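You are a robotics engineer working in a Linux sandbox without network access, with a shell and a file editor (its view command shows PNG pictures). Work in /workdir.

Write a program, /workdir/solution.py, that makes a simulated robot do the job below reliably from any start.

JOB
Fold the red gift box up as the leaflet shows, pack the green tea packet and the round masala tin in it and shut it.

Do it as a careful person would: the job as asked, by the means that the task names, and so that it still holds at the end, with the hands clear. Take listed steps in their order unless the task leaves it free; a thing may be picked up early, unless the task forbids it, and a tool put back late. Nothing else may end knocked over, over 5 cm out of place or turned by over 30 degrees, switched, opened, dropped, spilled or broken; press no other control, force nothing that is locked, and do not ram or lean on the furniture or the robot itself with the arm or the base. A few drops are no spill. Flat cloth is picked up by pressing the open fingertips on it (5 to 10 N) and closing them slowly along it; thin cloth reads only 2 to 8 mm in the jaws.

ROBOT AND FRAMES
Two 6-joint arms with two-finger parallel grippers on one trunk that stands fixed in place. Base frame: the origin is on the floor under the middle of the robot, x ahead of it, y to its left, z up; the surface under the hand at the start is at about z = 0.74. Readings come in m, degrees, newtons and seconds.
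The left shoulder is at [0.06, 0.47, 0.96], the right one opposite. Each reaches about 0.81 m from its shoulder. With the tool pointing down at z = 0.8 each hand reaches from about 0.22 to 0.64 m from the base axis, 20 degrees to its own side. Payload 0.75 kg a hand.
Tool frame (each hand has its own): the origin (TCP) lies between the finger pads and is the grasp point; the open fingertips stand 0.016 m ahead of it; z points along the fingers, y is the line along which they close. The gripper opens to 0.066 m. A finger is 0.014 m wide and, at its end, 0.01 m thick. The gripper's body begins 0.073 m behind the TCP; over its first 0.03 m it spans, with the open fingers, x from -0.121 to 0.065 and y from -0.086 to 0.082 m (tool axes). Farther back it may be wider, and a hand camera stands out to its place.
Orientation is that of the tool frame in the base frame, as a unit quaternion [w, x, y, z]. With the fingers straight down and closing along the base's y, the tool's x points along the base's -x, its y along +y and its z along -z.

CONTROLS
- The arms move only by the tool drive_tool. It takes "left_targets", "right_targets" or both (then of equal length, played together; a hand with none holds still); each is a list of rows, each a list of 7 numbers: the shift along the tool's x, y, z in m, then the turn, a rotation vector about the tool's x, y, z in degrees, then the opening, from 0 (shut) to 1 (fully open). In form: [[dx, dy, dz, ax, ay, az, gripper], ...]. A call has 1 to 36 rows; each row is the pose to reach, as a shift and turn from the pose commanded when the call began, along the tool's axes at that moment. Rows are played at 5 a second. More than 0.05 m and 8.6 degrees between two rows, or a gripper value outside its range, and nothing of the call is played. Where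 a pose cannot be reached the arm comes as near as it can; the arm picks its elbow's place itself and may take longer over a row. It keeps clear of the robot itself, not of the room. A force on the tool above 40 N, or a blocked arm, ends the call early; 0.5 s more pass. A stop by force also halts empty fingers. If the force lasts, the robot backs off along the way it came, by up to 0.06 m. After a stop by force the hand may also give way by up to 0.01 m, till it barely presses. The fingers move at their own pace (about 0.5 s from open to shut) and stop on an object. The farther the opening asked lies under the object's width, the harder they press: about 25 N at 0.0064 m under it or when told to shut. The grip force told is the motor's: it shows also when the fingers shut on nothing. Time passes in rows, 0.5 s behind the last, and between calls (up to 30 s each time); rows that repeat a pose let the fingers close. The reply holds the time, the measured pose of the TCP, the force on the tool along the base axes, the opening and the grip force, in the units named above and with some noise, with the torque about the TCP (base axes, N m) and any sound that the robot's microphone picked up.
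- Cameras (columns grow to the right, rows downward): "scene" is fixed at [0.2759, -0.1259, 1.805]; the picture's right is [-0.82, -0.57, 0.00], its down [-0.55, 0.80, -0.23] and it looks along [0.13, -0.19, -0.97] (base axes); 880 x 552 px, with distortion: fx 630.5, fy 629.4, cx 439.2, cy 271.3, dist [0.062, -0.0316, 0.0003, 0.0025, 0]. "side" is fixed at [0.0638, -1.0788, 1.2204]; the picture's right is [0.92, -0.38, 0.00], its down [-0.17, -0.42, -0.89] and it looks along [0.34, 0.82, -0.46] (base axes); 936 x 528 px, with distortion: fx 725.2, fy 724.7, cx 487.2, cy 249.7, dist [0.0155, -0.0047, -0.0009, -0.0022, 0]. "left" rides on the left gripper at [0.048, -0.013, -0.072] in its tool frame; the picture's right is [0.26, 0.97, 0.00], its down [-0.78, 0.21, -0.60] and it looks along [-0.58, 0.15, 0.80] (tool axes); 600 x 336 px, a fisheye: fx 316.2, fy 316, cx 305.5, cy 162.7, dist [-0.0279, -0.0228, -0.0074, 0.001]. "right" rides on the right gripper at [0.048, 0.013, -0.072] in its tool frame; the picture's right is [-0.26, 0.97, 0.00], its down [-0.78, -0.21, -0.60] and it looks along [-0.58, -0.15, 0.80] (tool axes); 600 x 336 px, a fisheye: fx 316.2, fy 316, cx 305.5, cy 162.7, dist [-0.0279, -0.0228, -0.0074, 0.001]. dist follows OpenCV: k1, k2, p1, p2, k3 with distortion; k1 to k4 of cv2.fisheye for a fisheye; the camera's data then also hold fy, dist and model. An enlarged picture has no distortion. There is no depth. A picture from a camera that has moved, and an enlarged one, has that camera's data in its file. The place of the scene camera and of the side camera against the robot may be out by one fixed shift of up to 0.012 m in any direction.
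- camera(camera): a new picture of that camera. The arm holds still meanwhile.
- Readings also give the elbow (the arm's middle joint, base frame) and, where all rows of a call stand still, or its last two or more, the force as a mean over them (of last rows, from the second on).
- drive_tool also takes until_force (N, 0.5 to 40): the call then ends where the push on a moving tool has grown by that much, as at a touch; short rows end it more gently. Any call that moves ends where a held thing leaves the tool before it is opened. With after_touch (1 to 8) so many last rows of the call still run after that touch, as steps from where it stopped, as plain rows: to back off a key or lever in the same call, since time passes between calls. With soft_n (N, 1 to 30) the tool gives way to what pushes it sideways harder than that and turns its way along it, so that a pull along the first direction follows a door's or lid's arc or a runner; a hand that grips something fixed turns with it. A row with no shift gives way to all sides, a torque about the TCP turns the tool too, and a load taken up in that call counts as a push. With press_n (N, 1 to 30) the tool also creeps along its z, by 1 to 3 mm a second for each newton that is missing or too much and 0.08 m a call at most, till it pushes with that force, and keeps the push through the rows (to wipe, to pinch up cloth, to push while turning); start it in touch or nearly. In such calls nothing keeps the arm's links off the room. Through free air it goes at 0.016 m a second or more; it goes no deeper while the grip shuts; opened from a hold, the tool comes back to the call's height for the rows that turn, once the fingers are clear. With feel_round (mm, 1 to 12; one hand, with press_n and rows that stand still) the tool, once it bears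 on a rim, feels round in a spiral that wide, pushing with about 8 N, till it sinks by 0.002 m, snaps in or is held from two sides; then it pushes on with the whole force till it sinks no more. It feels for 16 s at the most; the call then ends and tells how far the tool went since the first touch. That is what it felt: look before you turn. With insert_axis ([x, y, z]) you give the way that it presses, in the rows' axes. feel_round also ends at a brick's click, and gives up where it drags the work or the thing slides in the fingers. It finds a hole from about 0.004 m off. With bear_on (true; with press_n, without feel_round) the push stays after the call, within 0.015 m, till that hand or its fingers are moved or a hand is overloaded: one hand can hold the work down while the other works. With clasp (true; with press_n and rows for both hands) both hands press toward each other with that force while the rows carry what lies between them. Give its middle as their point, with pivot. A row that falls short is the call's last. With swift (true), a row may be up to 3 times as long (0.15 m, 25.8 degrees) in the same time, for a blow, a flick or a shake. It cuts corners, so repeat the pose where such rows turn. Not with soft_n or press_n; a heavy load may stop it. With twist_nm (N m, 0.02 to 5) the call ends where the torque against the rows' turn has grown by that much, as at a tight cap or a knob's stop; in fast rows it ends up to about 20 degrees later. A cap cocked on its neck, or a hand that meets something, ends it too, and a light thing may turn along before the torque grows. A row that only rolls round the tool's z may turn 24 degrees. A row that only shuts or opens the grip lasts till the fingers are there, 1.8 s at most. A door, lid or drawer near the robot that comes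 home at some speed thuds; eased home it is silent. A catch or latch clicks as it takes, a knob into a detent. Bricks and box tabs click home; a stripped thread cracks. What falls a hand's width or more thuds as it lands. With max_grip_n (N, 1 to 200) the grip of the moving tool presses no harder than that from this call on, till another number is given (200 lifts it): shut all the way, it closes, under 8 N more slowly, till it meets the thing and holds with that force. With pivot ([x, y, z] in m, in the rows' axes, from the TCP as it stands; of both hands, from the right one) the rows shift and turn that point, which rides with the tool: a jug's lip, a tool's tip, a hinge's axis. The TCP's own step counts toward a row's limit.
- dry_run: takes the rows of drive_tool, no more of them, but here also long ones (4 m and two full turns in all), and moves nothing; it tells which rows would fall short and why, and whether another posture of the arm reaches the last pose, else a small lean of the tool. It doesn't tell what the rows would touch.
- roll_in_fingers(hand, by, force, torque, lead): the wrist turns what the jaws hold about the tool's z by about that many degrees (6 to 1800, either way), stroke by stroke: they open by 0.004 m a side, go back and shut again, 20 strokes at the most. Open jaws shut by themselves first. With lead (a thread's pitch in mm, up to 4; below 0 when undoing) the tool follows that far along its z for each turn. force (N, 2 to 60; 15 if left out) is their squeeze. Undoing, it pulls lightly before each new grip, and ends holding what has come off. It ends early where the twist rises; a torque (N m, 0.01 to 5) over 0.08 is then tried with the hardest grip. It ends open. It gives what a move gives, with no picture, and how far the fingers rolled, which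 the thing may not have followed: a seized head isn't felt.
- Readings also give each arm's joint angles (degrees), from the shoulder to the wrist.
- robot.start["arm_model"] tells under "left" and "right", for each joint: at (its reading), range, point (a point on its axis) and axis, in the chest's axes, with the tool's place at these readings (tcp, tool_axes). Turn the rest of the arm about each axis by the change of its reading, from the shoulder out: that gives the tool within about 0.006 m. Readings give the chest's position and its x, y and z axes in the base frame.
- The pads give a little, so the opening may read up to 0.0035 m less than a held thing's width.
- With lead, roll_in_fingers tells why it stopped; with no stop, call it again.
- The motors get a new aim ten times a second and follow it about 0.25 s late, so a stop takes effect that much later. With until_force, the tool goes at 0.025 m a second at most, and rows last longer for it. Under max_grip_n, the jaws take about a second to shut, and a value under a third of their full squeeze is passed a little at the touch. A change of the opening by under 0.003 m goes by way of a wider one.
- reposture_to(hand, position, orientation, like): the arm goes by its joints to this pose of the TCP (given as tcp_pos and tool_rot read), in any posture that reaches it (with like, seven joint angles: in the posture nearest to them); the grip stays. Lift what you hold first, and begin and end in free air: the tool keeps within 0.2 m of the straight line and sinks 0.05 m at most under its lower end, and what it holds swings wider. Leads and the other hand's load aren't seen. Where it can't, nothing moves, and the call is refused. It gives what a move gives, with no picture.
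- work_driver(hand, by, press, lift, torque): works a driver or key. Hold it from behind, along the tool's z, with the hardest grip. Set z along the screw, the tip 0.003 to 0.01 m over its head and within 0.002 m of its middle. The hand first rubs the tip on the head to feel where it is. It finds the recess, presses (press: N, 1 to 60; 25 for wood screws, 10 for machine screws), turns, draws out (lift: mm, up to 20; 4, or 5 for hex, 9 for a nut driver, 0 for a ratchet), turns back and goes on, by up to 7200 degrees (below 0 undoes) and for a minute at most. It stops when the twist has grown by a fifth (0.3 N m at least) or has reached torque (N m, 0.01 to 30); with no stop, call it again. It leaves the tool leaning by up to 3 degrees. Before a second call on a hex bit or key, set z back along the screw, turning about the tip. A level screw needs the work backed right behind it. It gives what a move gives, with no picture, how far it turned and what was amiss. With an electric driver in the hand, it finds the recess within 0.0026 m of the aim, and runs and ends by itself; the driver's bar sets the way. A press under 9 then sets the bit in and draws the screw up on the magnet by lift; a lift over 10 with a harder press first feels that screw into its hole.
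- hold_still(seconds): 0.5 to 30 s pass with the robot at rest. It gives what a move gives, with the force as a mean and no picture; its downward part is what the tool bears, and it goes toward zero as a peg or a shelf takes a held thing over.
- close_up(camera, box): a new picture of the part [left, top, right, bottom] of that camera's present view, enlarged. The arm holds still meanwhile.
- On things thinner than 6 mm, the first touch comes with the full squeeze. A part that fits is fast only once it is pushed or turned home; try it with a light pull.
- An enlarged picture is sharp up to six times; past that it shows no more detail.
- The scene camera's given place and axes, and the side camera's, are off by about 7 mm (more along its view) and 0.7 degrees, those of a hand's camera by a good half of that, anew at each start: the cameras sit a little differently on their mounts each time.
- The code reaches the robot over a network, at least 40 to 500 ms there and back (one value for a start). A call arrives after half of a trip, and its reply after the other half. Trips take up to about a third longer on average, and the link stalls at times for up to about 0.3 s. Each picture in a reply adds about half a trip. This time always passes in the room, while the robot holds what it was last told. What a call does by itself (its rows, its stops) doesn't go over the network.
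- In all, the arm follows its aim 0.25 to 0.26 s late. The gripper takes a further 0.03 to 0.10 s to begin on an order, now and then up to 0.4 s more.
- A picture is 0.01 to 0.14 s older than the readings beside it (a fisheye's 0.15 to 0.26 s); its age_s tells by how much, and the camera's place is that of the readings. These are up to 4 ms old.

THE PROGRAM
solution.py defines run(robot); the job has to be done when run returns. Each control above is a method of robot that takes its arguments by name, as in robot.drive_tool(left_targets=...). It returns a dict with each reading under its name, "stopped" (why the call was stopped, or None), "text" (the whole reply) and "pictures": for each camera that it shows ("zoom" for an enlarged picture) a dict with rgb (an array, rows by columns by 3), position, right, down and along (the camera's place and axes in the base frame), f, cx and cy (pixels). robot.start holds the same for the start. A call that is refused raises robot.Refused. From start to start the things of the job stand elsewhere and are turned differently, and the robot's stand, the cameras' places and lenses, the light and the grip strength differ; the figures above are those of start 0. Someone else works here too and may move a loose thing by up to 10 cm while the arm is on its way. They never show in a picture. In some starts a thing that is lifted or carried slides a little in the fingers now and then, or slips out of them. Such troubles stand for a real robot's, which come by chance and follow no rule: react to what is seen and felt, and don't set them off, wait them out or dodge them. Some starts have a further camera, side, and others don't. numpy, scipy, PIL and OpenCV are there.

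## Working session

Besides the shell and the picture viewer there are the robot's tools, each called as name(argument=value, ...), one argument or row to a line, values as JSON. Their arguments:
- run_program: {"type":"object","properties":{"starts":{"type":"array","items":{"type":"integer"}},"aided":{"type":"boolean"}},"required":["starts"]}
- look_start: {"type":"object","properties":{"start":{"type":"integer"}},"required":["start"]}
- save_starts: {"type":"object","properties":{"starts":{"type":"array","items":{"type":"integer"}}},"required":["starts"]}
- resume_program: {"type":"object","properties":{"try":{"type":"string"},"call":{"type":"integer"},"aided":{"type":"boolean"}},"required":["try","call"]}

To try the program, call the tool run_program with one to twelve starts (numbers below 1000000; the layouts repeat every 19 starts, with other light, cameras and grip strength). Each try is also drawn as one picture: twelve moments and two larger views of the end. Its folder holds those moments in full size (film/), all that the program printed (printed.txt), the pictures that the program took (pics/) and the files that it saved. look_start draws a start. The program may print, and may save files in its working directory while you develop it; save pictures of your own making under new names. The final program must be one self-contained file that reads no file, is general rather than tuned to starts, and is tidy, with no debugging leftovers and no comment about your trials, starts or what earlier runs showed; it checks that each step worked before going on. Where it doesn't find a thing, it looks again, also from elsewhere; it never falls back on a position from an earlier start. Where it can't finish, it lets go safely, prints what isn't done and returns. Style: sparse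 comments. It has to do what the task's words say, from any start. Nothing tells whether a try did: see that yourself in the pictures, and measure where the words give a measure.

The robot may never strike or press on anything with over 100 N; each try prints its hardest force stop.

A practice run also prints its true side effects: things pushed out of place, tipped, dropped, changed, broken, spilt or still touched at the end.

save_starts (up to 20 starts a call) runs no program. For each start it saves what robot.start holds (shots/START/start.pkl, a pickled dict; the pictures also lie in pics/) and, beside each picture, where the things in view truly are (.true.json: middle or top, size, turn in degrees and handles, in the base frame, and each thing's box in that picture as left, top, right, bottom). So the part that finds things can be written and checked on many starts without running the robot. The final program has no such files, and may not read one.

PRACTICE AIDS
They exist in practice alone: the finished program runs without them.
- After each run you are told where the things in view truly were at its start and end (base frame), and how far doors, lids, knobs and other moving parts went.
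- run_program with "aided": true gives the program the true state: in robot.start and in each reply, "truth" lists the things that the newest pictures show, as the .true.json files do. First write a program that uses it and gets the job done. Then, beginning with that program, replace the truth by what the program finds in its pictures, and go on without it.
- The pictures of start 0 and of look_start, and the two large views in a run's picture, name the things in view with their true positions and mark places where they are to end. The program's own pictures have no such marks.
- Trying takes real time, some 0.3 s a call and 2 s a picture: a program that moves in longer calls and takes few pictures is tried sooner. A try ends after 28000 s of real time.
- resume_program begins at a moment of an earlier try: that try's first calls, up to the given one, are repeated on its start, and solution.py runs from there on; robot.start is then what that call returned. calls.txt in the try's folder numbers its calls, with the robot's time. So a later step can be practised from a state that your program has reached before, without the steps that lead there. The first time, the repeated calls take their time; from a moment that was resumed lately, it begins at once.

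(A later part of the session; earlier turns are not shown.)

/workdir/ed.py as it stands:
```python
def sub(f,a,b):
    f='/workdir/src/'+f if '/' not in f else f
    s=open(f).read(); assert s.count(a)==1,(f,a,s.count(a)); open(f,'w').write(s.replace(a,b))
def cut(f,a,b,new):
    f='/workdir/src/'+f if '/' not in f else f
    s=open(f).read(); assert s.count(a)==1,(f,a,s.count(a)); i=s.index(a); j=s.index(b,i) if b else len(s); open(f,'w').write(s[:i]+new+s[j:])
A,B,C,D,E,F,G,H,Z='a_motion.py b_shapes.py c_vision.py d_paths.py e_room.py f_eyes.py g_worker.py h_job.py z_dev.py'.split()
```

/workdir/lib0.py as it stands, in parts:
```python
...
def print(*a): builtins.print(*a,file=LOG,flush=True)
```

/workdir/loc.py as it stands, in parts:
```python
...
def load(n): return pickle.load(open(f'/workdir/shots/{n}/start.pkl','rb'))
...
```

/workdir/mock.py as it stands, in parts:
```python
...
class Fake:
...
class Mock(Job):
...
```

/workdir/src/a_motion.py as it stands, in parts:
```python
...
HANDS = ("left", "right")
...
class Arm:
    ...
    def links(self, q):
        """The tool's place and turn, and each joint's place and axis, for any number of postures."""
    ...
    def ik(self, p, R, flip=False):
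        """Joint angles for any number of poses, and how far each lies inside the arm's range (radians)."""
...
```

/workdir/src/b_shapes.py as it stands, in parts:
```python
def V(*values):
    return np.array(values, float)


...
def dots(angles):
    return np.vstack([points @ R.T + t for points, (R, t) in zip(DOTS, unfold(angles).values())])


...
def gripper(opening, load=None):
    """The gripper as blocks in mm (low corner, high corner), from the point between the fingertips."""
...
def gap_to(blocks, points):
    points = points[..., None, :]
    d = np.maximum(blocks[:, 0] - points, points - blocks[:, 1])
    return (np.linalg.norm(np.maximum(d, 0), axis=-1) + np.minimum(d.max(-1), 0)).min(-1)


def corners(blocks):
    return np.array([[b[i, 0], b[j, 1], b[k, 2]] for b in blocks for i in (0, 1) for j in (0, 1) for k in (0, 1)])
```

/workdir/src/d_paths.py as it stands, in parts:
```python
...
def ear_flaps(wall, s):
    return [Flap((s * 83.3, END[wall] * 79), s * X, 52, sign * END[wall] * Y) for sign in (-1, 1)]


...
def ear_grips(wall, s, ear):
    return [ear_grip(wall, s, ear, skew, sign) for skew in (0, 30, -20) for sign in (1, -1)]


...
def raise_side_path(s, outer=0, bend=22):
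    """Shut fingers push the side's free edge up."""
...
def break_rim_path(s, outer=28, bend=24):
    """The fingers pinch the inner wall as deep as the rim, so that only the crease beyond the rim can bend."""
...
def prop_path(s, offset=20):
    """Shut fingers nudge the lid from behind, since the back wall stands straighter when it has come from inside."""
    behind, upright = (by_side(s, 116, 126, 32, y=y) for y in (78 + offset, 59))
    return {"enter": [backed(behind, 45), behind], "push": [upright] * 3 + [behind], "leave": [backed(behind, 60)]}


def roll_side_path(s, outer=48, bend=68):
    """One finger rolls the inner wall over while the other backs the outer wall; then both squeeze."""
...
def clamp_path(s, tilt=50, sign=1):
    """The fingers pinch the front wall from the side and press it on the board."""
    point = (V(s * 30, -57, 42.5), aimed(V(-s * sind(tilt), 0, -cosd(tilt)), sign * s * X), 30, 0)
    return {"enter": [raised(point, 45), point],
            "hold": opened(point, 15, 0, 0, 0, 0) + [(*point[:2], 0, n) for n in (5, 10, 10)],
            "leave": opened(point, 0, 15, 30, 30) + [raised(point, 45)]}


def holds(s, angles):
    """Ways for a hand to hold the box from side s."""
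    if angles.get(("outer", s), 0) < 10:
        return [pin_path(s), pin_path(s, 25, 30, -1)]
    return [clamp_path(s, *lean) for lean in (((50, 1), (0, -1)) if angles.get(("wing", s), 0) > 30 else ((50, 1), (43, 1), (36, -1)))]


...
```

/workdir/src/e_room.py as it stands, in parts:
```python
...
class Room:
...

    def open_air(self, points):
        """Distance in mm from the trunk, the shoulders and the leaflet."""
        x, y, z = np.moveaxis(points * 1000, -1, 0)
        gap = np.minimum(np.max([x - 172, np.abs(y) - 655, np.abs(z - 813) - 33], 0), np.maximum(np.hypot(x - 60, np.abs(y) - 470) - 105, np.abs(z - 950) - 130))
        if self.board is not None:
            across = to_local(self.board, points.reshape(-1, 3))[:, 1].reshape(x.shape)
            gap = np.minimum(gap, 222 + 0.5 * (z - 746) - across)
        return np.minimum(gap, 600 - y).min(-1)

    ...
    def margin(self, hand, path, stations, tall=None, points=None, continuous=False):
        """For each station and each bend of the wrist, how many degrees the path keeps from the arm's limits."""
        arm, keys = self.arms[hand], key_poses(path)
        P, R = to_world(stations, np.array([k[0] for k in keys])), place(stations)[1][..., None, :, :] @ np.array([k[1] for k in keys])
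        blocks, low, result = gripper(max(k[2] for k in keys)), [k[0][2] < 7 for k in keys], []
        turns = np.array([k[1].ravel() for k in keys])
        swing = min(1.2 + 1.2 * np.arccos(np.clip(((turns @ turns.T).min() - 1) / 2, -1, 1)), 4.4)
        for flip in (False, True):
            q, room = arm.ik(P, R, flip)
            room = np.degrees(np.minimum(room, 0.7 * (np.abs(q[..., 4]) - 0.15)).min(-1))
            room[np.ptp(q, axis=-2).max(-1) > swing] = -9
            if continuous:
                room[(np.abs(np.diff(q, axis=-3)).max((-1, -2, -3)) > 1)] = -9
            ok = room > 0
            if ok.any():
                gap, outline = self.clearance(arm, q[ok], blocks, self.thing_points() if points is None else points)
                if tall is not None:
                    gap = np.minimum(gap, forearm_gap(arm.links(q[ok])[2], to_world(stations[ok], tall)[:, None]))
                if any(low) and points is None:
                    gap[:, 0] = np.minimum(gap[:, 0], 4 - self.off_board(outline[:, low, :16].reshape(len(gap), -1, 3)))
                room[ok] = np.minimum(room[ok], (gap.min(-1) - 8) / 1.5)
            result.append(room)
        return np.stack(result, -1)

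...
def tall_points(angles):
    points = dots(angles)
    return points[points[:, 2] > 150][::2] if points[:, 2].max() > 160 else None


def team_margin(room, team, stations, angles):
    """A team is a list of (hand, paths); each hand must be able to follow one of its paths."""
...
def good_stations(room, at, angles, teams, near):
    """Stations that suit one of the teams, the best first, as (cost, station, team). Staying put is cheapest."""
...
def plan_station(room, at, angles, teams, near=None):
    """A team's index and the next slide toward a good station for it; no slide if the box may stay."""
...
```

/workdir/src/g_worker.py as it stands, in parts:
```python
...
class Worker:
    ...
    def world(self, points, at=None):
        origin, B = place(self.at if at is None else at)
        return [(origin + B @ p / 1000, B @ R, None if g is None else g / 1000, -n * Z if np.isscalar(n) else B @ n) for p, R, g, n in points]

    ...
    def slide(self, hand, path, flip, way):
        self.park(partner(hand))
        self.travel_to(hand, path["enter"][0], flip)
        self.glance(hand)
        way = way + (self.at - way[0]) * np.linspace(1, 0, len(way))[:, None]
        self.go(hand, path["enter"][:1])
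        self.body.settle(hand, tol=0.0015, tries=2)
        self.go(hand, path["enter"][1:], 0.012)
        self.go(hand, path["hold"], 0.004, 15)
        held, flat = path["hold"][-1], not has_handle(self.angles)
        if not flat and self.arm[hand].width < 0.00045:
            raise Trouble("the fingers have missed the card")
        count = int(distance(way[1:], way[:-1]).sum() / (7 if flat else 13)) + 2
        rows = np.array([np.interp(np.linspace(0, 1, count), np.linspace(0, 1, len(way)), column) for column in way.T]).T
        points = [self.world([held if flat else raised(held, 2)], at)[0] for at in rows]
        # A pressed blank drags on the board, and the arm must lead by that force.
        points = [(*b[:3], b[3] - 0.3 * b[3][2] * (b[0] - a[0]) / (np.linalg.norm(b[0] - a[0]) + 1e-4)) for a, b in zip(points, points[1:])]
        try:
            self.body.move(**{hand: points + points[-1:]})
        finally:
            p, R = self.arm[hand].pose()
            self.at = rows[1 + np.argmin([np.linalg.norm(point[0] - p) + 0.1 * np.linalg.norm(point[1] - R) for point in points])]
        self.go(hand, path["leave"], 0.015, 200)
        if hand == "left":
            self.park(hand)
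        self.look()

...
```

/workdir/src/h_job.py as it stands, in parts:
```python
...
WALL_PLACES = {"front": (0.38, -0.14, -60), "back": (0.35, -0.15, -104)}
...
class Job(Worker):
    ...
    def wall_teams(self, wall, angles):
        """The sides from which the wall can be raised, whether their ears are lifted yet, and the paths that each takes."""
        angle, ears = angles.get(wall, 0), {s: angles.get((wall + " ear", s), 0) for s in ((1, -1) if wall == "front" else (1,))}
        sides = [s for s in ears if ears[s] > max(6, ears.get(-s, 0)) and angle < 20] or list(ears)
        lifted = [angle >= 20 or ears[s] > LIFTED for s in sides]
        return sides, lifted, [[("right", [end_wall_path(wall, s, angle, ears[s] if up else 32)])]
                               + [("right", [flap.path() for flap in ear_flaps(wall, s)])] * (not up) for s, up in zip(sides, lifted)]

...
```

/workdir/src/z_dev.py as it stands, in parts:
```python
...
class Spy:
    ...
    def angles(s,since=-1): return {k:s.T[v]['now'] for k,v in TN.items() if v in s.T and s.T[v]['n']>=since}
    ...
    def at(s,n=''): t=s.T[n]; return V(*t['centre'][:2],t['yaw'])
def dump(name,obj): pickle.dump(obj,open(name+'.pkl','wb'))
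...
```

```bash
cd /workdir && sed -n '/^def gripper/,/^def gap_to/p' src/b_shapes.py; grep -n "def gap_to" -A6 src/b_shapes.py; cat loc.py; cat > t42.py <<'EOF'
import sys; sys.argv=['x']
from mock import *
def restore(run,n):
    S=pickle.load(open('runs/%s/state%04d.pkl'%(run,n),'rb')); r=Fake(1); r.start=pickle.load(open('runs/%s/start.pkl'%run,'rb'))
    j=Mock(r)
    for k,o in dict(job=j,body=j.body,eyes=j.eyes,room=j.room,**j.arm).items(): o.__dict__.update(S[k])
    return j
def segd(a,b,c,d):
    return 1000*cdist(np.linspace(a,b,20),np.linspace(c,d,20)).min()
if __name__=='__main__':
  for s,n,res in ((38,602,'F'),(41,523,'F'),(47,528,'F'),(56,526,'F'),(56,553,'F'),(46,592,'F'),(40,635,'ok'),(43,571,'ok'),(54,607,'ok'),(46,663,'ok'),(47,603,'ok'),(56,640,'ok')):
    j=restore('085_start%d'%s,n); L,Rr=j.arm['left'],j.arm['right']
    pl,Rl,Jl,_=L.links(L.aim); tilt=np.degrees(np.arccos(-Rl[2,2]))
    path=break_rim_path(1,30,22); m=j.room.margin('right',path,j.at[None],tall_points(j.angles))[0]
    out=[]
    for flip in (0,1):
        if m[flip]<-1: continue
        p,R,_,_=j.world(path['raise'][-1:])[0]; q=Rr.ik(p,R,flip)[0]; p,R,J,_=Rr.links(q)
        bl=gripper(2); pts=pl+np.r_[corners(bl),bl.mean(1)]@Rl.T/1000
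        out.append('flip%d m%.1f grip %.0f wr-wr %.0f hand-hand %.0f fore-hand %.0f hand-fore %.0f fore-fore %.0f'%(flip,m[flip],gap_to(bl,(pts-p)@R*1000).min(),1000*np.linalg.norm(J[4]-Jl[4]),segd(p-.09*R[:,2],J[4],pl-.09*Rl[:,2],Jl[4]),segd(J[2],J[4],pl-.09*Rl[:,2],Jl[4]),segd(p-.09*R[:,2],J[4],Jl[2],Jl[4]),segd(J[2],J[4],Jl[2],Jl[4])))
    print(s,res,j.at.round(3),'tilt %.0f x.Z %.2f'%(tilt,Rl[2,0]),list(j.holding),np.degrees(L.aim).round(),*out)
EOF
OMP_NUM_THREADS=1 python3 t42.py
```

```text
def gripper(opening, load=None):
    """The gripper as blocks in mm (low corner, high corner), from the point between the fingertips."""
    h = opening / 2
    return V([(-7, h, -32), (7, h + 10, 0)], [(-7, -h - 10, -32), (7, -h, 0)],
             [(-19, h, -89), (15, h + 23, -32)], [(-19, -h - 23, -89), (15, -h, -32)],
             [(-22, -86, -119), (22, 86, -89)], [(22, -25, -110), (65, 25, -80)],
             [(-121, -25, -135), (-22, 25, -89)], [(-45, -40, -240), (40, 40, -119)],
             *[[(-30, -h, -25), (60 if load == TEA else 30, h, 15)]] * bool(load))


def gap_to(blocks, points):
129:def gap_to(blocks, points):
130-    points = points[..., None, :]
131-    d = np.maximum(blocks[:, 0] - points, points - blocks[:, 1])
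132-    return (np.linalg.norm(np.maximum(d, 0), axis=-1) + np.minimum(d.max(-1), 0)).min(-1)
133-
134-
135-def corners(blocks):
import pickle,sys,json,glob,time
for _f in sorted(glob.glob('/workdir/src/[a-y]_*.py')): exec(open(_f).read())
np.set_printoptions(precision=3,suppress=True,linewidth=200)
def note(*a): pass
def load(n): return pickle.load(open(f'/workdir/shots/{n}/start.pkl','rb'))
def truth(n):
    T={}
    for f in glob.glob(f'/workdir/shots/{n}/pics/*.true.json'):
        j=json.load(open(f))
        for t in (j if isinstance(j,list) else j.get('things',j)): T[t['name']]=t
    return T
def tat(t): return V(*t['centre'][:2],t['yaw'])
def draw(fit,k,scale=1):
    v=fit.views[k]; im=cv2.resize(v.picture['rgb'][...,::-1],None,fx=scale,fy=scale); _,_,_,e=fit.edges(k)
    if not len(e[0]): return im
    st,off,sight=responses(v,*e,1.5); hit=(st*np.exp(-.25*(off/1.5)**2)).max(1)>.22
    for q,h,s,d in zip(v.pixels(e[0]),hit,sight,e[2]):
        if abs(q).max()<2000: cv2.circle(im,tuple(((q+.5)*scale).astype(int)),2,((255,255,0) if d else (0,255,0)) if h else (255,0,0) if s else (0,160,255),-1)
    return im
def tile(ims,cols,w,f='v/m.png'):
    ims=[cv2.resize(i,(w,int(w*.62)),interpolation=cv2.INTER_AREA) for i in ims]; ims+=[ims[0]*0]*(-len(ims)%cols)
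    cv2.imwrite('/workdir/'+f,np.vstack([np.hstack(ims[i:i+cols]) for i in range(0,len(ims),cols)]))
38 F [   0.375   -0.197 -412.202] tilt 43 x.Z -0.68 ['left'] [-74.  66.  39.  25.  36. -36.] flip0 m5.3 grip -31 wr-wr 164 hand-hand 128 fore-hand 143 hand-fore 164 fore-fore 164
41 F [   0.357   -0.183 -404.569] tilt 43 x.Z -0.68 ['left'] [-77.  64.  44.  35.  39. -53.] flip0 m5.3 grip -27 wr-wr 170 hand-hand 133 fore-hand 147 hand-fore 170 fore-fore 170
47 F [   0.374   -0.2   -412.301] tilt 43 x.Z -0.68 ['left'] [-74.  67.  39.  25.  36. -36.] flip0 m5.2 grip -30 wr-wr 166 hand-hand 129 fore-hand 144 hand-fore 166 fore-fore 166
56 F [   0.39    -0.2   -412.033] tilt 50 x.Z -0.77 ['left'] [-73.  64.  47.  39.  26. -50.] flip0 m6.1 grip -14 wr-wr 189 hand-hand 141 fore-hand 160 hand-fore 189 fore-fore 189
56 F [   0.378   -0.205 -413.295] tilt 49 x.Z -0.76 [] [-74.  64.  47.  37.  27. -48.] flip0 m5.1 grip -16 wr-wr 187 hand-hand 140 fore-hand 158 hand-fore 187 fore-fore 187
46 F [   0.354   -0.177 -404.675] tilt 43 x.Z -0.68 ['left'] [-77.  63.  45.  35.  39. -53.] flip0 m5.3 grip -32 wr-wr 164 hand-hand 128 fore-hand 143 hand-fore 164 fore-fore 164
40 ok [   0.388   -0.199 -412.307] tilt 50 x.Z -0.77 ['left'] [-73.  64.  48.  39.  25. -50.] flip0 m6.0 grip -16 wr-wr 187 hand-hand 139 fore-hand 159 hand-fore 187 fore-fore 187
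43 ok [   0.482   -0.024 -457.149] tilt 50 x.Z -0.77 ['left'] [-37.  47.  83. -69.  46. 111.] flip0 m5.2 grip -12 wr-wr 192 hand-hand 144 fore-hand 162 hand-fore 192 fore-fore 192
54 ok [   0.438   -0.096 -119.184] tilt 36 x.Z 0.59 ['left'] [-45.  59.  50. -38.  66. -90.]
46 ok [   0.436   -0.092 -480.454] tilt 36 x.Z 0.59 ['left'] [-45.  60.  49. -38.  66. -90.] flip1 m6.4 grip 9 wr-wr 140 hand-hand 115 fore-hand 124 hand-fore 140 fore-fore 140
47 ok [   0.443   -0.095 -479.927] tilt 36 x.Z 0.59 ['left'] [-45.  61.  47. -38.  67. -91.] flip1 m5.6 grip 10 wr-wr 141 hand-hand 116 fore-hand 125 hand-fore 141 fore-fore 141
56 ok [   0.44    -0.097 -480.239] tilt 36 x.Z 0.59 ['left'] [-45.  60.  48. -38.  67. -91.] flip1 m5.9 grip 13 wr-wr 144 hand-hand 119 fore-hand 128 hand-fore 144 fore-fore 144
```

```bash
cd /workdir && cat > t43.py <<'EOF'
from t42 import *
j=restore('085_start40',635); room=j.room; room.things={}; room.board=None
ang=j.angles
St=np.stack(np.meshgrid(np.arange(0.3,0.62,0.02),np.arange(-0.4,0.12,0.02),np.arange(-150,-20,7.5),indexing='ij'),-1).reshape(-1,3)
tall=tall_points(ang)
class R0(Room):
    def off_board(s,p): return np.full(p.shape[:-2],-99.)
room.__class__=R0
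def M(h,p): return room.margin(h,p,St,tall)
m={'raise':M('right',raise_side_path(1)),'break':M('right',break_rim_path(1,30,22)),'roll':M('right',roll_side_path(1,39,56)),'roll0':M('right',roll_side_path(1)),'prop':M('right',prop_path(1))}
for v in ((50,1),(43,1),(56,1),(36,-1),(25,-1),(45,-1),(10,-1)): m[v]=M('left',clamp_path(-1,*v))
pickle.dump((St,m),open('t43.pkl','wb'))
for k,x in m.items(): print(k,[(x[:,f]>3).sum() for f in (0,1)])
def show(keys):
    t=np.min([m[k].max(-1) for k in keys],0); print(keys,(t>3).sum(),(t>6).sum())
    for yaw in np.unique(St[t>3,2]):
        ok=(t>3)&(St[:,2]==yaw); i=np.flatnonzero(ok)[t[ok].argmax()]; print('   yaw',yaw,ok.sum(),'x %.2f-%.2f y %.2f..%.2f'%(St[ok,0].min(),St[ok,0].max(),St[ok,1].min(),St[ok,1].max()),'best',St[i,:2],round(t[i],1),[int(m[k][i].argmax()) for k in keys])
show(['break']); show(['raise','roll']); show(['raise','break','roll'])
for v in ((50,1),(56,1),(36,-1),(25,-1)): show(['raise','break','roll',v])
# clearance between the hands and to the box
def dense(bl): return np.vstack([np.stack(np.meshgrid(*[np.linspace(a,b,4) for a,b in zip(*B)]),-1).reshape(-1,3) for B in bl])
for v in ((50,1),(43,1),(56,1),(60,1),(36,-1),(25,-1),(45,-1),(10,-1)):
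    p,R,_,_=clamp_path(-1,*v)['hold'][-1]; pts=p+dense(gripper(2))@R.T; o=[]
    for path in (break_rim_path(1,30,22),roll_side_path(1,39,56),raise_side_path(1)):
        o.append(min(gap_to(gripper(w[2]),(pts-w[0])@w[1]).min() for leg in path.values() for w in leg))
    print(v,np.round(o),'box',gap_to(gripper(30)[2:],(dots(ang)-p)@R).min().round(),'low',pts[:,2].min().round(),pts[64*2:,2].min().round())
EOF
OMP_NUM_THREADS=1 python3 t43.py
```

```text
raise [np.int64(2043), np.int64(3449)]
break [np.int64(2349), np.int64(46)]
roll [np.int64(1079), np.int64(0)]
roll0 [np.int64(1360), np.int64(0)]
prop [np.int64(3114), np.int64(3627)]
(50, 1) [np.int64(2288), np.int64(2282)]
(43, 1) [np.int64(2395), np.int64(2308)]
(56, 1) [np.int64(2269), np.int64(2357)]
(36, -1) [np.int64(2292), np.int64(2221)]
(25, -1) [np.int64(2323), np.int64(2032)]
(45, -1) [np.int64(2203), np.int64(2183)]
(10, -1) [np.int64(1802), np.int64(61)]
['break'] 2395 1836
   yaw -150.0 14 x 0.50-0.58 y -0.34..-0.22 best [ 0.54 -0.3 ] 7.6 [1]
   yaw -142.5 9 x 0.48-0.56 y -0.26..-0.18 best [ 0.52 -0.24] 8.4 [1]
   yaw -135.0 10 x 0.46-0.54 y -0.20..-0.14 best [ 0.5 -0.2] 7.7 [1]
   yaw -127.5 11 x 0.44-0.60 y -0.40..-0.10 best [ 0.46 -0.14] 6.9 [1]
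   yaw -120.0 23 x 0.42-0.60 y -0.40..-0.08 best [ 0.6  -0.24] 6.9 [0]
   yaw -112.5 53 x 0.40-0.60 y -0.40..-0.04 best [ 0.6 -0.4] 10.2 [0]
   yaw -105.0 95 x 0.44-0.60 y -0.40..-0.08 best [ 0.6 -0.4] 14.2 [0]
   yaw -97.5 139 x 0.42-0.60 y -0.40..-0.02 best [ 0.6  -0.38] 16.9 [0]
   yaw -90.0 187 x 0.42-0.60 y -0.40..0.04 best [ 0.6 -0.3] 18.4 [0]
   yaw -82.5 235 x 0.34-0.60 y -0.40..0.08 best [ 0.6  -0.22] 20.7 [0]
   yaw -75.0 280 x 0.30-0.60 y -0.40..0.10 best [ 0.58 -0.16] 21.5 [0]
   yaw -67.5 310 x 0.30-0.60 y -0.40..0.10 best [ 0.54 -0.12] 21.2 [0]
   yaw -60.0 293 x 0.30-0.58 y -0.40..0.10 best [ 0.48 -0.04] 22.1 [0]
   yaw -52.5 245 x 0.30-0.54 y -0.36..0.10 best [0.42 0.  ] 21.1 [0]
   yaw -45.0 195 x 0.30-0.50 y -0.32..0.10 best [0.34 0.06] 21.1 [0]
   yaw -37.5 141 x 0.30-0.46 y -0.28..0.10 best [0.3  0.08] 20.9 [0]
   yaw -30.0 99 x 0.30-0.44 y -0.24..0.10 best [0.3  0.04] 18.1 [0]
   yaw -22.5 56 x 0.30-0.40 y -0.40..0.08 best [0.3 0. ] 15.2 [0]
['raise', 'roll'] 724 505
   yaw -150.0 6 x 0.52-0.56 y -0.04..0.00 best [ 0.52 -0.02] 5.4 [0, 0]
   yaw -142.5 4 x 0.50-0.60 y -0.30..0.02 best [ 0.6  -0.28] 4.3 [1, 0]
   yaw -135.0 10 x 0.56-0.60 y -0.24..-0.16 best [ 0.6  -0.24] 5.9 [1, 0]
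   yaw -127.5 25 x 0.52-0.60 y -0.20..-0.04 best [ 0.6  -0.16] 8.4 [1, 0]
   yaw -120.0 35 x 0.48-0.60 y -0.14..0.02 best [ 0.58 -0.1 ] 10.3 [1, 0]
   yaw -112.5 39 x 0.42-0.60 y -0.10..0.06 best [ 0.54 -0.04] 10.8 [1, 0]
   yaw -105.0 30 x 0.40-0.54 y -0.04..0.10 best [0.48 0.02] 10.5 [1, 0]
   yaw -97.5 20 x 0.36-0.50 y 0.02..0.10 best [0.4  0.08] 10.3 [1, 0]
   yaw -90.0 10 x 0.32-0.42 y 0.08..0.10 best [0.34 0.1 ] 9.4 [1, 0]
   yaw -75.0 31 x 0.30-0.54 y -0.40..-0.36 best [ 0.5 -0.4] 9.5 [0, 0]
   yaw -67.5 55 x 0.30-0.52 y -0.40..-0.30 best [ 0.42 -0.4 ] 16.8 [0, 0]
   yaw -60.0 73 x 0.30-0.50 y -0.40..-0.24 best [ 0.4  -0.38] 19.8 [0, 0]
   yaw -52.5 85 x 0.30-0.46 y -0.40..-0.18 best [ 0.38 -0.34] 20.6 [0, 0]
   yaw -45.0 86 x 0.30-0.42 y -0.40..-0.12 best [ 0.36 -0.3 ] 20.6 [0, 0]
   yaw -37.5 86 x 0.30-0.40 y -0.40..-0.10 best [ 0.34 -0.28] 19.8 [0, 0]
   yaw -30.0 77 x 0.30-0.38 y -0.40..-0.04 best [ 0.3  -0.24] 19.8 [0, 0]
   yaw -22.5 52 x 0.30-0.36 y -0.40..-0.08 best [ 0.3  -0.28] 18.6 [0, 0]
['raise', 'break', 'roll'] 239 72
   yaw -75.0 16 x 0.44-0.54 y -0.40..-0.36 best [ 0.5 -0.4] 8.3 [0, 0, 0]
   yaw -67.5 29 x 0.42-0.52 y -0.40..-0.30 best [ 0.5  -0.34] 8.6 [0, 0, 0]
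   yaw -60.0 38 x 0.40-0.50 y -0.40..-0.24 best [ 0.48 -0.28] 8.5 [0, 0, 0]
   yaw -52.5 38 x 0.38-0.46 y -0.36..-0.18 best [ 0.44 -0.24] 8.3 [0, 0, 0]
   yaw -45.0 37 x 0.34-0.42 y -0.32..-0.12 best [ 0.42 -0.22] 8.3 [0, 0, 0]
   yaw -37.5 37 x 0.30-0.40 y -0.28..-0.10 best [ 0.38 -0.16] 8.7 [0, 0, 0]
   yaw -30.0 32 x 0.30-0.36 y -0.24..-0.04 best [ 0.32 -0.1 ] 8.6 [0, 0, 0]
   yaw -22.5 12 x 0.30-0.32 y -0.40..-0.08 best [ 0.3 -0.1] 7.5 [0, 0, 0]
['raise', 'break', 'roll', (50, 1)] 11 1
   yaw -52.5 1 x 0.44-0.44 y -0.18..-0.18 best [ 0.44 -0.18] 3.2 [0, 0, 0, 0]
   yaw -45.0 6 x 0.40-0.42 y -0.18..-0.12 best [ 0.42 -0.16] 6.9 [0, 0, 0, 0]
   yaw -37.5 4 x 0.38-0.38 y -0.16..-0.10 best [ 0.38 -0.14] 3.7 [0, 0, 0, 0]
['raise', 'break', 'roll', (56, 1)] 10 1
   yaw -52.5 3 x 0.42-0.46 y -0.20..-0.18 best [ 0.46 -0.18] 4.3 [0, 0, 0, 0]
   yaw -45.0 7 x 0.40-0.42 y -0.18..-0.12 best [ 0.42 -0.16] 6.9 [0, 0, 0, 0]
['raise', 'break', 'roll', (36, -1)] 3 0
   yaw -45.0 3 x 0.40-0.42 y -0.14..-0.12 best [ 0.42 -0.14] 5.3 [0, 0, 0, 0]
['raise', 'break', 'roll', (25, -1)] 3 0
   yaw -45.0 1 x 0.42-0.42 y -0.12..-0.12 best [ 0.42 -0.12] 3.4 [0, 0, 0, 0]
   yaw -37.5 2 x 0.38-0.38 y -0.12..-0.10 best [ 0.38 -0.1 ] 3.8 [0, 0, 0, 1]
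(50, 1) [-14.  18.  89.] box 5.0 low 37.0 44.0
(43, 1) [-28.  -0.  73.] box 11.0 low 38.0 56.0
(56, 1) [ -1.  34. 105.] box 0.0 low 33.0 33.0
(60, 1) [  9.  44. 115.] box -2.0 low 26.0 26.0
(36, -1) [ 13.   8. 114.] box 12.0 low 38.0 43.0
(25, -1) [-4. -2. 95.] box 15.0 low 40.0 63.0
(45, -1) [ 20.  24. 127.] box 6.0 low 20.0 20.0
(10, -1) [-23.  -2.  73.] box 17.0 low 41.0 71.0
```

```bash
cd /workdir && cat > t44.py <<'EOF'
from t42 import *
St,m=pickle.load(open('t43.pkl','rb'))
m['L']=np.max([m[56,1],m[36,-1],m[45,-1]],0)
def show(keys):
    t=np.min([m[k].max(-1) for k in keys],0); print(keys,(t>3).sum(),(t>6).sum())
    for yaw in np.unique(St[t>5,2]):
        ok=(t>5)&(St[:,2]==yaw); i=np.flatnonzero(ok)[t[ok].argmax()]; print('   yaw',yaw,ok.sum(),'x %.2f-%.2f y %.2f..%.2f'%(St[ok,0].min(),St[ok,0].max(),St[ok,1].min(),St[ok,1].max()),'best',St[i,:2],round(t[i],1),[int(m[k][i].argmax()) for k in keys],[m[v][i].max().round() for v in ((56,1),(36,-1),(45,-1))])
show(['raise','break','L']); show(['break','L']); show(['roll','prop','L']); show(['raise','break','roll','prop','L'])
EOF
OMP_NUM_THREADS=1 python3 t44.py; grep -E "slide" runs/085_start46/log.txt | cut -c1-120
```

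```text
['raise', 'break', 'L'] 536 322
   yaw -97.5 13 x 0.48-0.54 y -0.12..-0.04 best [ 0.52 -0.08] 8.5 [1, 0, 0] [np.float64(9.0), np.float64(8.0), np.float64(10.0)]
   yaw -90.0 37 x 0.42-0.56 y -0.16..0.02 best [ 0.52 -0.06] 10.9 [1, 0, 0] [np.float64(15.0), np.float64(15.0), np.float64(16.0)]
   yaw -82.5 84 x 0.36-0.58 y -0.24..0.06 best [ 0.52 -0.06] 13.6 [1, 0, 0] [np.float64(17.0), np.float64(16.0), np.float64(17.0)]
   yaw -75.0 114 x 0.36-0.56 y -0.22..0.08 best [ 0.52 -0.06] 15.6 [1, 0, 0] [np.float64(12.0), np.float64(17.0), np.float64(11.0)]
   yaw -67.5 76 x 0.38-0.52 y -0.18..0.08 best [ 0.48 -0.1 ] 14.3 [1, 0, 0] [np.float64(2.0), np.float64(14.0), np.float64(4.0)]
   yaw -60.0 34 x 0.38-0.48 y -0.20..0.08 best [0.4  0.06] 12.6 [1, 0, 1] [np.float64(13.0), np.float64(-4.0), np.float64(-1.0)]
   yaw -52.5 37 x 0.38-0.46 y -0.20..0.04 best [ 0.42 -0.1 ] 12.4 [0, 0, 0] [np.float64(3.0), np.float64(12.0), np.float64(3.0)]
   yaw -45.0 9 x 0.40-0.42 y -0.18..-0.06 best [ 0.4  -0.12] 10.3 [0, 0, 0] [np.float64(10.0), np.float64(10.0), np.float64(9.0)]
['break', 'L'] 755 484
   yaw -120.0 3 x 0.42-0.44 y -0.10..-0.08 best [ 0.42 -0.08] 6.0 [1, 0] [np.float64(11.0), np.float64(15.0), np.float64(14.0)]
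   yaw -112.5 1 x 0.40-0.40 y -0.04..-0.04 best [ 0.4  -0.04] 5.0 [1, 0] [np.float64(22.0), np.float64(26.0), np.float64(25.0)]
   yaw -97.5 13 x 0.48-0.54 y -0.12..-0.04 best [ 0.52 -0.08] 8.5 [0, 0] [np.float64(9.0), np.float64(8.0), np.float64(10.0)]
   yaw -90.0 37 x 0.42-0.56 y -0.16..0.02 best [ 0.52 -0.06] 10.9 [0, 0] [np.float64(15.0), np.float64(15.0), np.float64(16.0)]
   yaw -82.5 84 x 0.36-0.58 y -0.24..0.06 best [ 0.52 -0.06] 13.6 [0, 0] [np.float64(17.0), np.float64(16.0), np.float64(17.0)]
   yaw -75.0 119 x 0.36-0.60 y -0.22..0.08 best [ 0.52 -0.06] 17.1 [0, 0] [np.float64(12.0), np.float64(17.0), np.float64(11.0)]
   yaw -67.5 95 x 0.38-0.60 y -0.18..0.08 best [ 0.54 -0.06] 14.9 [0, 0] [np.float64(6.0), np.float64(15.0), np.float64(8.0)]
   yaw -60.0 67 x 0.38-0.56 y -0.20..0.08 best [0.4  0.06] 12.6 [0, 1] [np.float64(13.0), np.float64(-4.0), np.float64(-1.0)]
   yaw -52.5 66 x 0.38-0.52 y -0.20..0.10 best [ 0.42 -0.1 ] 12.4 [0, 0] [np.float64(3.0), np.float64(12.0), np.float64(3.0)]
   yaw -45.0 60 x 0.40-0.50 y -0.18..0.10 best [ 0.44 -0.1 ] 14.7 [0, 0] [np.float64(7.0), np.float64(15.0), np.float64(9.0)]
   yaw -37.5 31 x 0.40-0.46 y -0.14..0.06 best [ 0.42 -0.08] 15.0 [0, 0] [np.float64(13.0), np.float64(17.0), np.float64(13.0)]
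   yaw -30.0 9 x 0.40-0.42 y -0.12..-0.02 best [ 0.4  -0.08] 11.6 [0, 0] [np.float64(16.0), np.float64(-0.0), np.float64(-2.0)]
   yaw -22.5 2 x 0.38-0.38 y -0.10..-0.08 best [ 0.38 -0.1 ] 7.5 [0, 0] [np.float64(8.0), np.float64(-15.0), np.float64(-18.0)]
['roll', 'prop', 'L'] 193 96
   yaw -142.5 2 x 0.46-0.46 y 0.02..0.04 best [0.46 0.04] 8.2 [0, 0, 0] [np.float64(-3.0), np.float64(10.0), np.float64(5.0)]
   yaw -135.0 6 x 0.44-0.48 y 0.02..0.06 best [0.44 0.06] 7.7 [0, 0, 0] [np.float64(11.0), np.float64(21.0), np.float64(17.0)]
   yaw -127.5 6 x 0.40-0.50 y 0.00..0.08 best [0.42 0.08] 6.3 [0, 0, 0] [np.float64(20.0), np.float64(29.0), np.float64(25.0)]
   yaw -120.0 21 x 0.38-0.52 y -0.08..0.10 best [0.5 0. ] 8.0 [0, 0, 0] [np.float64(6.0), np.float64(12.0), np.float64(10.0)]
   yaw -112.5 40 x 0.38-0.52 y -0.06..0.10 best [ 0.5  -0.02] 12.6 [0, 0, 0] [np.float64(10.0), np.float64(14.0), np.float64(13.0)]
   yaw -105.0 35 x 0.36-0.52 y -0.02..0.10 best [0.44 0.04] 12.8 [0, 0, 0] [np.float64(26.0), np.float64(26.0), np.float64(28.0)]
   yaw -97.5 21 x 0.34-0.46 y 0.04..0.10 best [0.38 0.08] 13.5 [0, 0, 1] [np.float64(29.0), np.float64(18.0), np.float64(22.0)]
   yaw -90.0 4 x 0.34-0.38 y 0.08..0.10 best [0.34 0.1 ] 9.4 [0, 1, 1] [np.float64(11.0), np.float64(11.0), np.float64(11.0)]
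['raise', 'break', 'roll', 'prop', 'L'] 0 0
  slide 161 right [100. -89.  25.] 0 [  0.338  -0.058 -91.713] [  0.36  -0.14 -52.5 ]
  slide 191 right [ 28. -59.  38.] 0 [  0.356  -0.129 -54.807] [  0.315  -0.18  -97.5  ]
  slide 247 right [ 28. -59.  38.] 0 [  0.315  -0.172 -95.592] [   0.39   -0.14 -112.5 ]
  slide 336 right [ 28. -59.  38.] 0 [   0.394   -0.138 -113.676] [   0.39   -0.14 -277.5 ]
  slide 496 right [ 28. -59.  38.] 0 [   0.387   -0.144 -278.937] [   0.36   -0.18 -405.  ]
  slide 547 right [ 28. -56.  38.] 0 [   0.358   -0.183 -405.516] [   0.36   -0.18 -405.  ]
  slide 614 right [ 28. -57.  38.] 0 [   0.358   -0.176 -404.059] [   0.435   -0.1   -480.   ]
  slide 690 right [ 28. -56.  38.] 0 [   0.436   -0.093 -480.608] [   0.405   -0.04  -487.5  ]
  slide 787 right [ 28. -56.  38.] 0 [   0.401   -0.042 -487.901] [   0.375   -0.04  -465.   ]
  slide 861 right [ 28. -56.  38.] 0 [   0.377   -0.039 -465.704] [   0.39   -0.16 -450.  ]
```

```bash
cd /workdir && cat > t45.py <<'EOF'
from t42 import *
def rep(j,hand,pt,flip,at,tag):
    a=j.arm[hand]; p,R,g,_=j.world([pt],at)[0]; q=a.ik(p,R,flip)[0]; p,R,J,_=a.links(q); bl=gripper(1000*g)
    H=p+corners(bl)@R.T/1000; x,y,z=H.T*1000
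    tr=np.max([x-172,np.abs(y)-655,np.abs(z-813)-33],0); i=tr.argmin()
    F=np.linspace(J[2],J[4],10)
    print(tag,'trunk %.0f blk%d'%(tr[i],i//8),H[i].round(3),'open %.0f'%j.room.open_air(H),'minx',H[x.argmin()].round(3),'wrist',J[4].round(3),'elbow',J[2].round(3),np.degrees(q).round())
for s,n,res in ((46,528,'F'),(46,546,'F'),(46,592,'ok'),(41,523,'ok'),(38,602,'ok')):
    j=restore('085_start%d'%s,n); rep(j,'left',clamp_path(-1,43,1)['hold'][-1],0,j.at,'%d %s'%(s,res))
j=restore('085_start48',139)
for at,res in ((V(.285,-.2,-158),'F'),(V(.297,-.199,-158),'ok'),(V(.283,-.215,-161.6),'F')):
  for f in ear_flaps('front',-1):
    m=j.room.margin('right',f.path(),at[None])[0]
    if m.max()>0: rep(j,'right',f.path()[-2],m.argmax(),at,'lift %s %.1f'%(res,m.max()))
EOF
OMP_NUM_THREADS=1 python3 t45.py; awk '/^STEP 3/{f=1} f' runs/085_start48/log.txt | head -14 | cut -c1-200
```

```text
46 F trunk 11 blk4 [ 0.183 -0.206  0.839] open 11 minx [ 0.134 -0.091  0.937] wrist [ 0.195 -0.095  0.946] elbow [0.129 0.182 1.038] [-77.  64.  44.  34.  39. -52.]
46 F trunk 9 blk4 [ 0.181 -0.207  0.839] open 9 minx [ 0.133 -0.092  0.937] wrist [ 0.193 -0.096  0.946] elbow [0.128 0.182 1.037] [-77.  64.  43.  34.  39. -52.]
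46 ok trunk 5 blk4 [ 0.177 -0.203  0.839] open 5 minx [ 0.127 -0.089  0.937] wrist [ 0.188 -0.093  0.946] elbow [0.125 0.184 1.045] [-77.  63.  47.  36.  38. -55.]
41 ok trunk 9 blk4 [ 0.181 -0.21   0.839] open 9 minx [ 0.131 -0.095  0.937] wrist [ 0.191 -0.099  0.946] elbow [0.127 0.181 1.034] [-77.  65.  42.  35.  40. -53.]
38 ok trunk 15 blk4 [ 0.184 -0.184  0.861] open 15 minx [ 0.161 -0.081  0.937] wrist [ 0.221 -0.092  0.946] elbow [0.142 0.184 1.032] [-74.  65.  41.  26.  35. -38.]
lift F 3.3 trunk 13 blk6 [ 0.185 -0.025  0.844] open 13 minx [ 0.131 -0.129  0.902] wrist [ 0.189 -0.154  0.916] elbow [ 0.138 -0.278  1.184] [  68.   32.  122. -108.   35.   56.]
lift ok 10.2 trunk 25 blk6 [ 0.197 -0.024  0.844] open 25 minx [ 0.143 -0.128  0.902] wrist [ 0.201 -0.153  0.916] elbow [ 0.145 -0.278  1.182] [  66.   32.  121. -109.   34.   55.]
lift F 9.4 trunk 22 blk6 [ 0.194 -0.034  0.844] open 22 minx [ 0.134 -0.134  0.902] wrist [ 0.19  -0.163  0.916] elbow [ 0.14  -0.281  1.187] [  67.   31.  124. -107.   36.   57.]
STEP 3 make_handle call 139 t291
   thing 140 tea 120 0 score 0.79 err [ 0.2 -0.2  0.5]
   thing 140 mas 120 0 score 0.45 err [1.2 0.3 0. ]
  slide 140 right [-175.    0.    4.] 0 [   0.307   -0.188 -158.385] [   0.285   -0.2   -158.385]
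   glance 144 t323 222/290 e -0.1 -0.5 0.1  
   look 156 t343 414/507 e -0.7 -0.6 0.2  | 
  slid off by [-0.2 -0.7  0.2]
   thing 157 tea 120 0 score 0.78 err [ 0.3 -0.1  0.5]
   thing 157 mas 120 0 score 0.45 err [0.7 0.5 0. ]
   glance 163 t358 233/310 e -0.4 -1.0 0.3  
  TEXT 175 right hand out of reach, approached as far as the arm can: row 7 (row 7: the arm would meet the robot's body; short by 0.004 m and 3.0 degrees)
  TROUBLE 175 a hand fell short of its aim ['make_handle', 'lift_ear', 'lift_flap', 'move', 'play']
  TEXT 178 right hand out of reach, approached as far as the arm can: row 1 (row 1: the arm would meet the robot's body; short by 0.012 m and 0.0 degrees)
  TEXT 179 right hand out of reach, approached as far as the arm can: row 1 (row 1: the arm would meet the robot's body; short by 0.023 m and 1.0 degrees)
```

View /workdir/runs/085_start38/film.png

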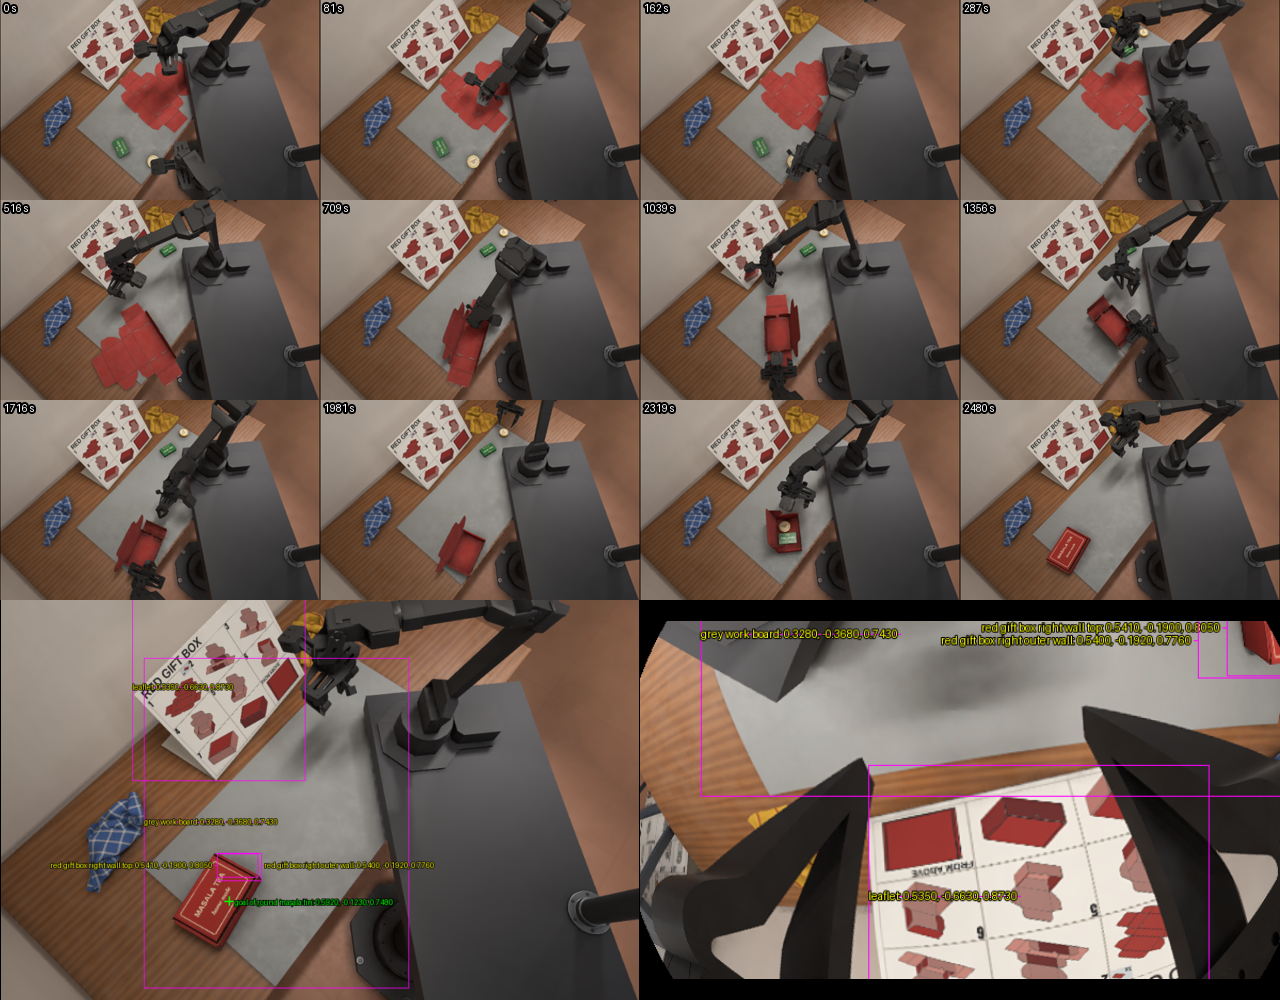

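```bash
cd /workdir && cat > t46.py <<'EOF'
from loc import *
for d in sorted(glob.glob('runs/'+sys.argv[1]+'*')):
    last=None; o=[]
    for f in sorted(glob.glob(d+'/state*.pkl')):
        S=pickle.load(open(f,'rb')); t=S['T'].get('grey work board')
        if t:
            c=V(*t['centre'][:2],t['yaw'])
            if last is None or np.abs((c-last)*(1000,1000,1)).max()>1.5: o.append('%d(step%d):%s'%(t['n'],S['job'].get('index',0),c)); last=c
    print(d[5:],*o)
EOF
python3 t46.py 085; python3 t46.py 082; awk '/^STEP 3/{f=1} /^STEP 5/{f=0} f' runs/085_start38/log.txt | cut -c1-150 | grep -v thing
```

```text
085_start38 0(step0):[   0.31    -0.402 -135.   ]
085_start40 0(step0):[  0.398  -0.111 -90.   ]
085_start41 0(step0):[  0.457  -0.132 -90.   ] 939(step20):[  0.469  -0.099 -90.   ]
085_start43 0(step0):[  0.407  -0.082 -90.   ] 138(step3):[  0.41  -0.08 -90.  ]
085_start46 0(step0):[  0.407  -0.082 -90.   ] 160(step4):[  0.408  -0.08  -90.   ]
085_start47 0(step0):[  0.402  -0.091 -90.   ]
085_start48 0(step0):[   0.371   -0.204 -135.   ]
085_start50 0(step0):[  0.445  -0.137 -90.   ]
085_start51 0(step0):[   0.284   -0.427 -135.   ]
085_start52 0(step0):[  0.456  -0.117 -90.   ]
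085_start54 0(step0):[  0.457  -0.132 -90.   ]
085_start56 0(step0):[  0.457  -0.132 -90.   ]
082_start19 0(step0):[   0.31    -0.402 -135.   ]
082_start20 0(step0):[  0.454  -0.11  -90.   ]
082_start21 0(step0):[  0.398  -0.111 -90.   ]
082_start22 0(step0):[  0.457  -0.132 -90.   ]
082_start23 0(step0):[  0.453  -0.003 -91.   ]
082_start25 0(step0):[  0.409  -0.08  -90.   ]
082_start26 0(step0):[  0.407  -0.082 -90.   ] 539(step12):[  0.41   -0.081 -90.   ]
082_start29 0(step0):[   0.371   -0.204 -135.   ]
082_start30 0(step0):[  0.406  -0.134 -90.   ]
082_start32 0(step0):[   0.284   -0.427 -135.   ]
082_start34 0(step0):[  0.453  -0.165 -89.   ]
082_start36 0(step0):[  0.457  -0.032 -90.   ]
STEP 3 make_handle call 151 t328
   glance 155 t341 298/318 e 0.2 0.1 0.1  
   look 174 t375 396/438 e -0.3 -0.1 -0.1  | fe+5
STEP 3 make_handle call 174 t375
   glance 179 t387 304/324 e 0.0 0.4 -0.1  
   look 199 t422 409/453 e 1.0 0.3 -0.4  | fe+34
STEP 3 make_handle call 199 t422
STEP 4 raise_wall front call 199 t422
  slide 200 right [100. -89.  25.] 0 [  0.377  -0.361 131.737] [  0.405  -0.16  -60.   ]
   glance 205 t435 337/365 e 1.1 0.7 -0.4  
   look 216 t462 452/485 e -0.4 -1.3 0.4  | fe+34
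  slid off by [-0.8  6.4 -2.4]
   glance 221 t473 424/444 e 0.1 -1.4 0.4  
   look 234 t508 497/522 e 0.2 -0.1 -0.1  | f85
STEP 4 raise_wall front call 234 t508
```

```bash
cd /workdir && python3 - <<'EOF'
from ed import *
sub(E,'''    def open_air(self, points):
        """Distance in mm from the trunk, the shoulders and the leaflet."""
        x, y, z = np.moveaxis(points * 1000, -1, 0)
        gap = np.minimum(np.max([x - 172, np.abs(y) - 655, np.abs(z - 813) - 33], 0), np''','''    def open_air(self, points, berth=0):
        """Distance in mm from the trunk (less berth), the shoulders and the leaflet."""
        x, y, z = np.moveaxis(points * 1000, -1, 0)
        gap = np.minimum(np.max([x - 172, np.abs(y) - 655, np.abs(z - 813) - 33], 0) - berth, np'''.replace('berth','spare'))
sub(E,'''                if tall is not None:
''','''                gap = np.minimum(gap, self.open_air(outline, 14))
                if tall is not None:
''')
sub(G,'''if not flat and self.arm[hand].width < 0.00045:''','''if not flat and not 0.00045 < self.arm[hand].width < 0.006:''')
sub(D,'''(((50, 1), (0, -1)) if angles.get(("wing", s), 0) > 30 else ((50, 1), (43, 1), (36, -1)))''','''(((50, 1), (0, -1)) if angles.get(("wing", s), 0) > 30 else ((55, 1), (36, -1), (45, -1)))''')
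EOF
cat > t47.py <<'EOF'
from t42 import *
for n in (139,184):
  j=restore('085_start48',n); print(j.at,j.room.things,j.room.board)
  for hand,(wall,s) in product(HANDS,[("front", 1), ("back", 1), ("front", -1)]):
    team = [(hand, [flap.path() for flap in ear_flaps(wall, s)]), (hand, ear_grips(wall, s, 30))]
    g=good_stations(j.room,j.at,{},[team],None)[:2]
    print(hand,wall,s,[(round(c),st.round(3),team_margin(j.room,team,st[None],{}).round(1)) for c,st,_ in g])
    for c,st,_ in g[:1]:
        lifted={(wall+' ear',s):30}
        try: k,sl=plan_station(j.room,st,lifted,j.wall_teams('front',lifted)[2],WALL_PLACES['front']); print('    ->',sl[0],sl[3][-1])
        except NoRoom as e: print('   ',e)
        try: k,sl=plan_station(j.room,j.at,{},[team]); print('    bring',sl[0],sl[3][-1])
        except NoRoom as e: print('   ',e)
EOF
OMP_NUM_THREADS=1 python3 t47.py
```

```text
[   0.307   -0.188 -158.385] {'green tea packet': array([ 0.578,  0.131, 48.15 ]), 'round masala tin': array([0.454, 0.114, 0.   ])} [   0.373   -0.205 -135.333]
left front 1 []
left back 1 []
left front -1 [(120, array([   0.315,   -0.1  , -158.385]), array([6.4])), (155, array([   0.36 ,   -0.1  , -158.385]), array([4.1]))]
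    -> left [   0.255   -0.2   -150.   ]
    bring right [   0.315   -0.1   -158.385]
right front 1 []
right back 1 [(113, array([   0.405,   -0.08 , -158.385]), array([7.5])), (158, array([   0.39 ,   -0.1  , -158.385]), array([4.]))]
    -> right [   0.51   -0.08 -202.5 ]
    bring right [   0.405   -0.08  -158.385]
right front -1 [(151, array([   0.3  ,   -0.2  , -158.385]), array([3.3]))]
    -> right [   0.3    -0.14 -270.  ]
    bring right [   0.3     -0.2   -158.385]
[   0.274   -0.21  -158.381] {'green tea packet': array([ 0.585,  0.125, 48.15 ]), 'round masala tin': array([0.46 , 0.111, 0.   ])} [   0.373   -0.205 -135.333]
left front 1 []
left back 1 []
left front -1 [(131, array([   0.315,   -0.12 , -158.381]), array([5.7])), (170, array([   0.345,   -0.1  , -158.381]), array([3.2]))]
    -> left [   0.24   -0.16 -150.  ]
    bring right [   0.315   -0.12  -158.381]
right front 1 []
right back 1 [(119, array([   0.405,   -0.08 , -158.381]), array([7.5])), (164, array([   0.39 ,   -0.1  , -158.381]), array([4.]))]
    the box can't be slid to a place where the hands reach it
    bring right [   0.405   -0.08  -158.381]
right front -1 [(153, array([   0.3  ,   -0.2  , -158.381]), array([3.3]))]
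    -> right [   0.3    -0.14 -270.  ]
    bring right [   0.3     -0.2   -158.381]
```

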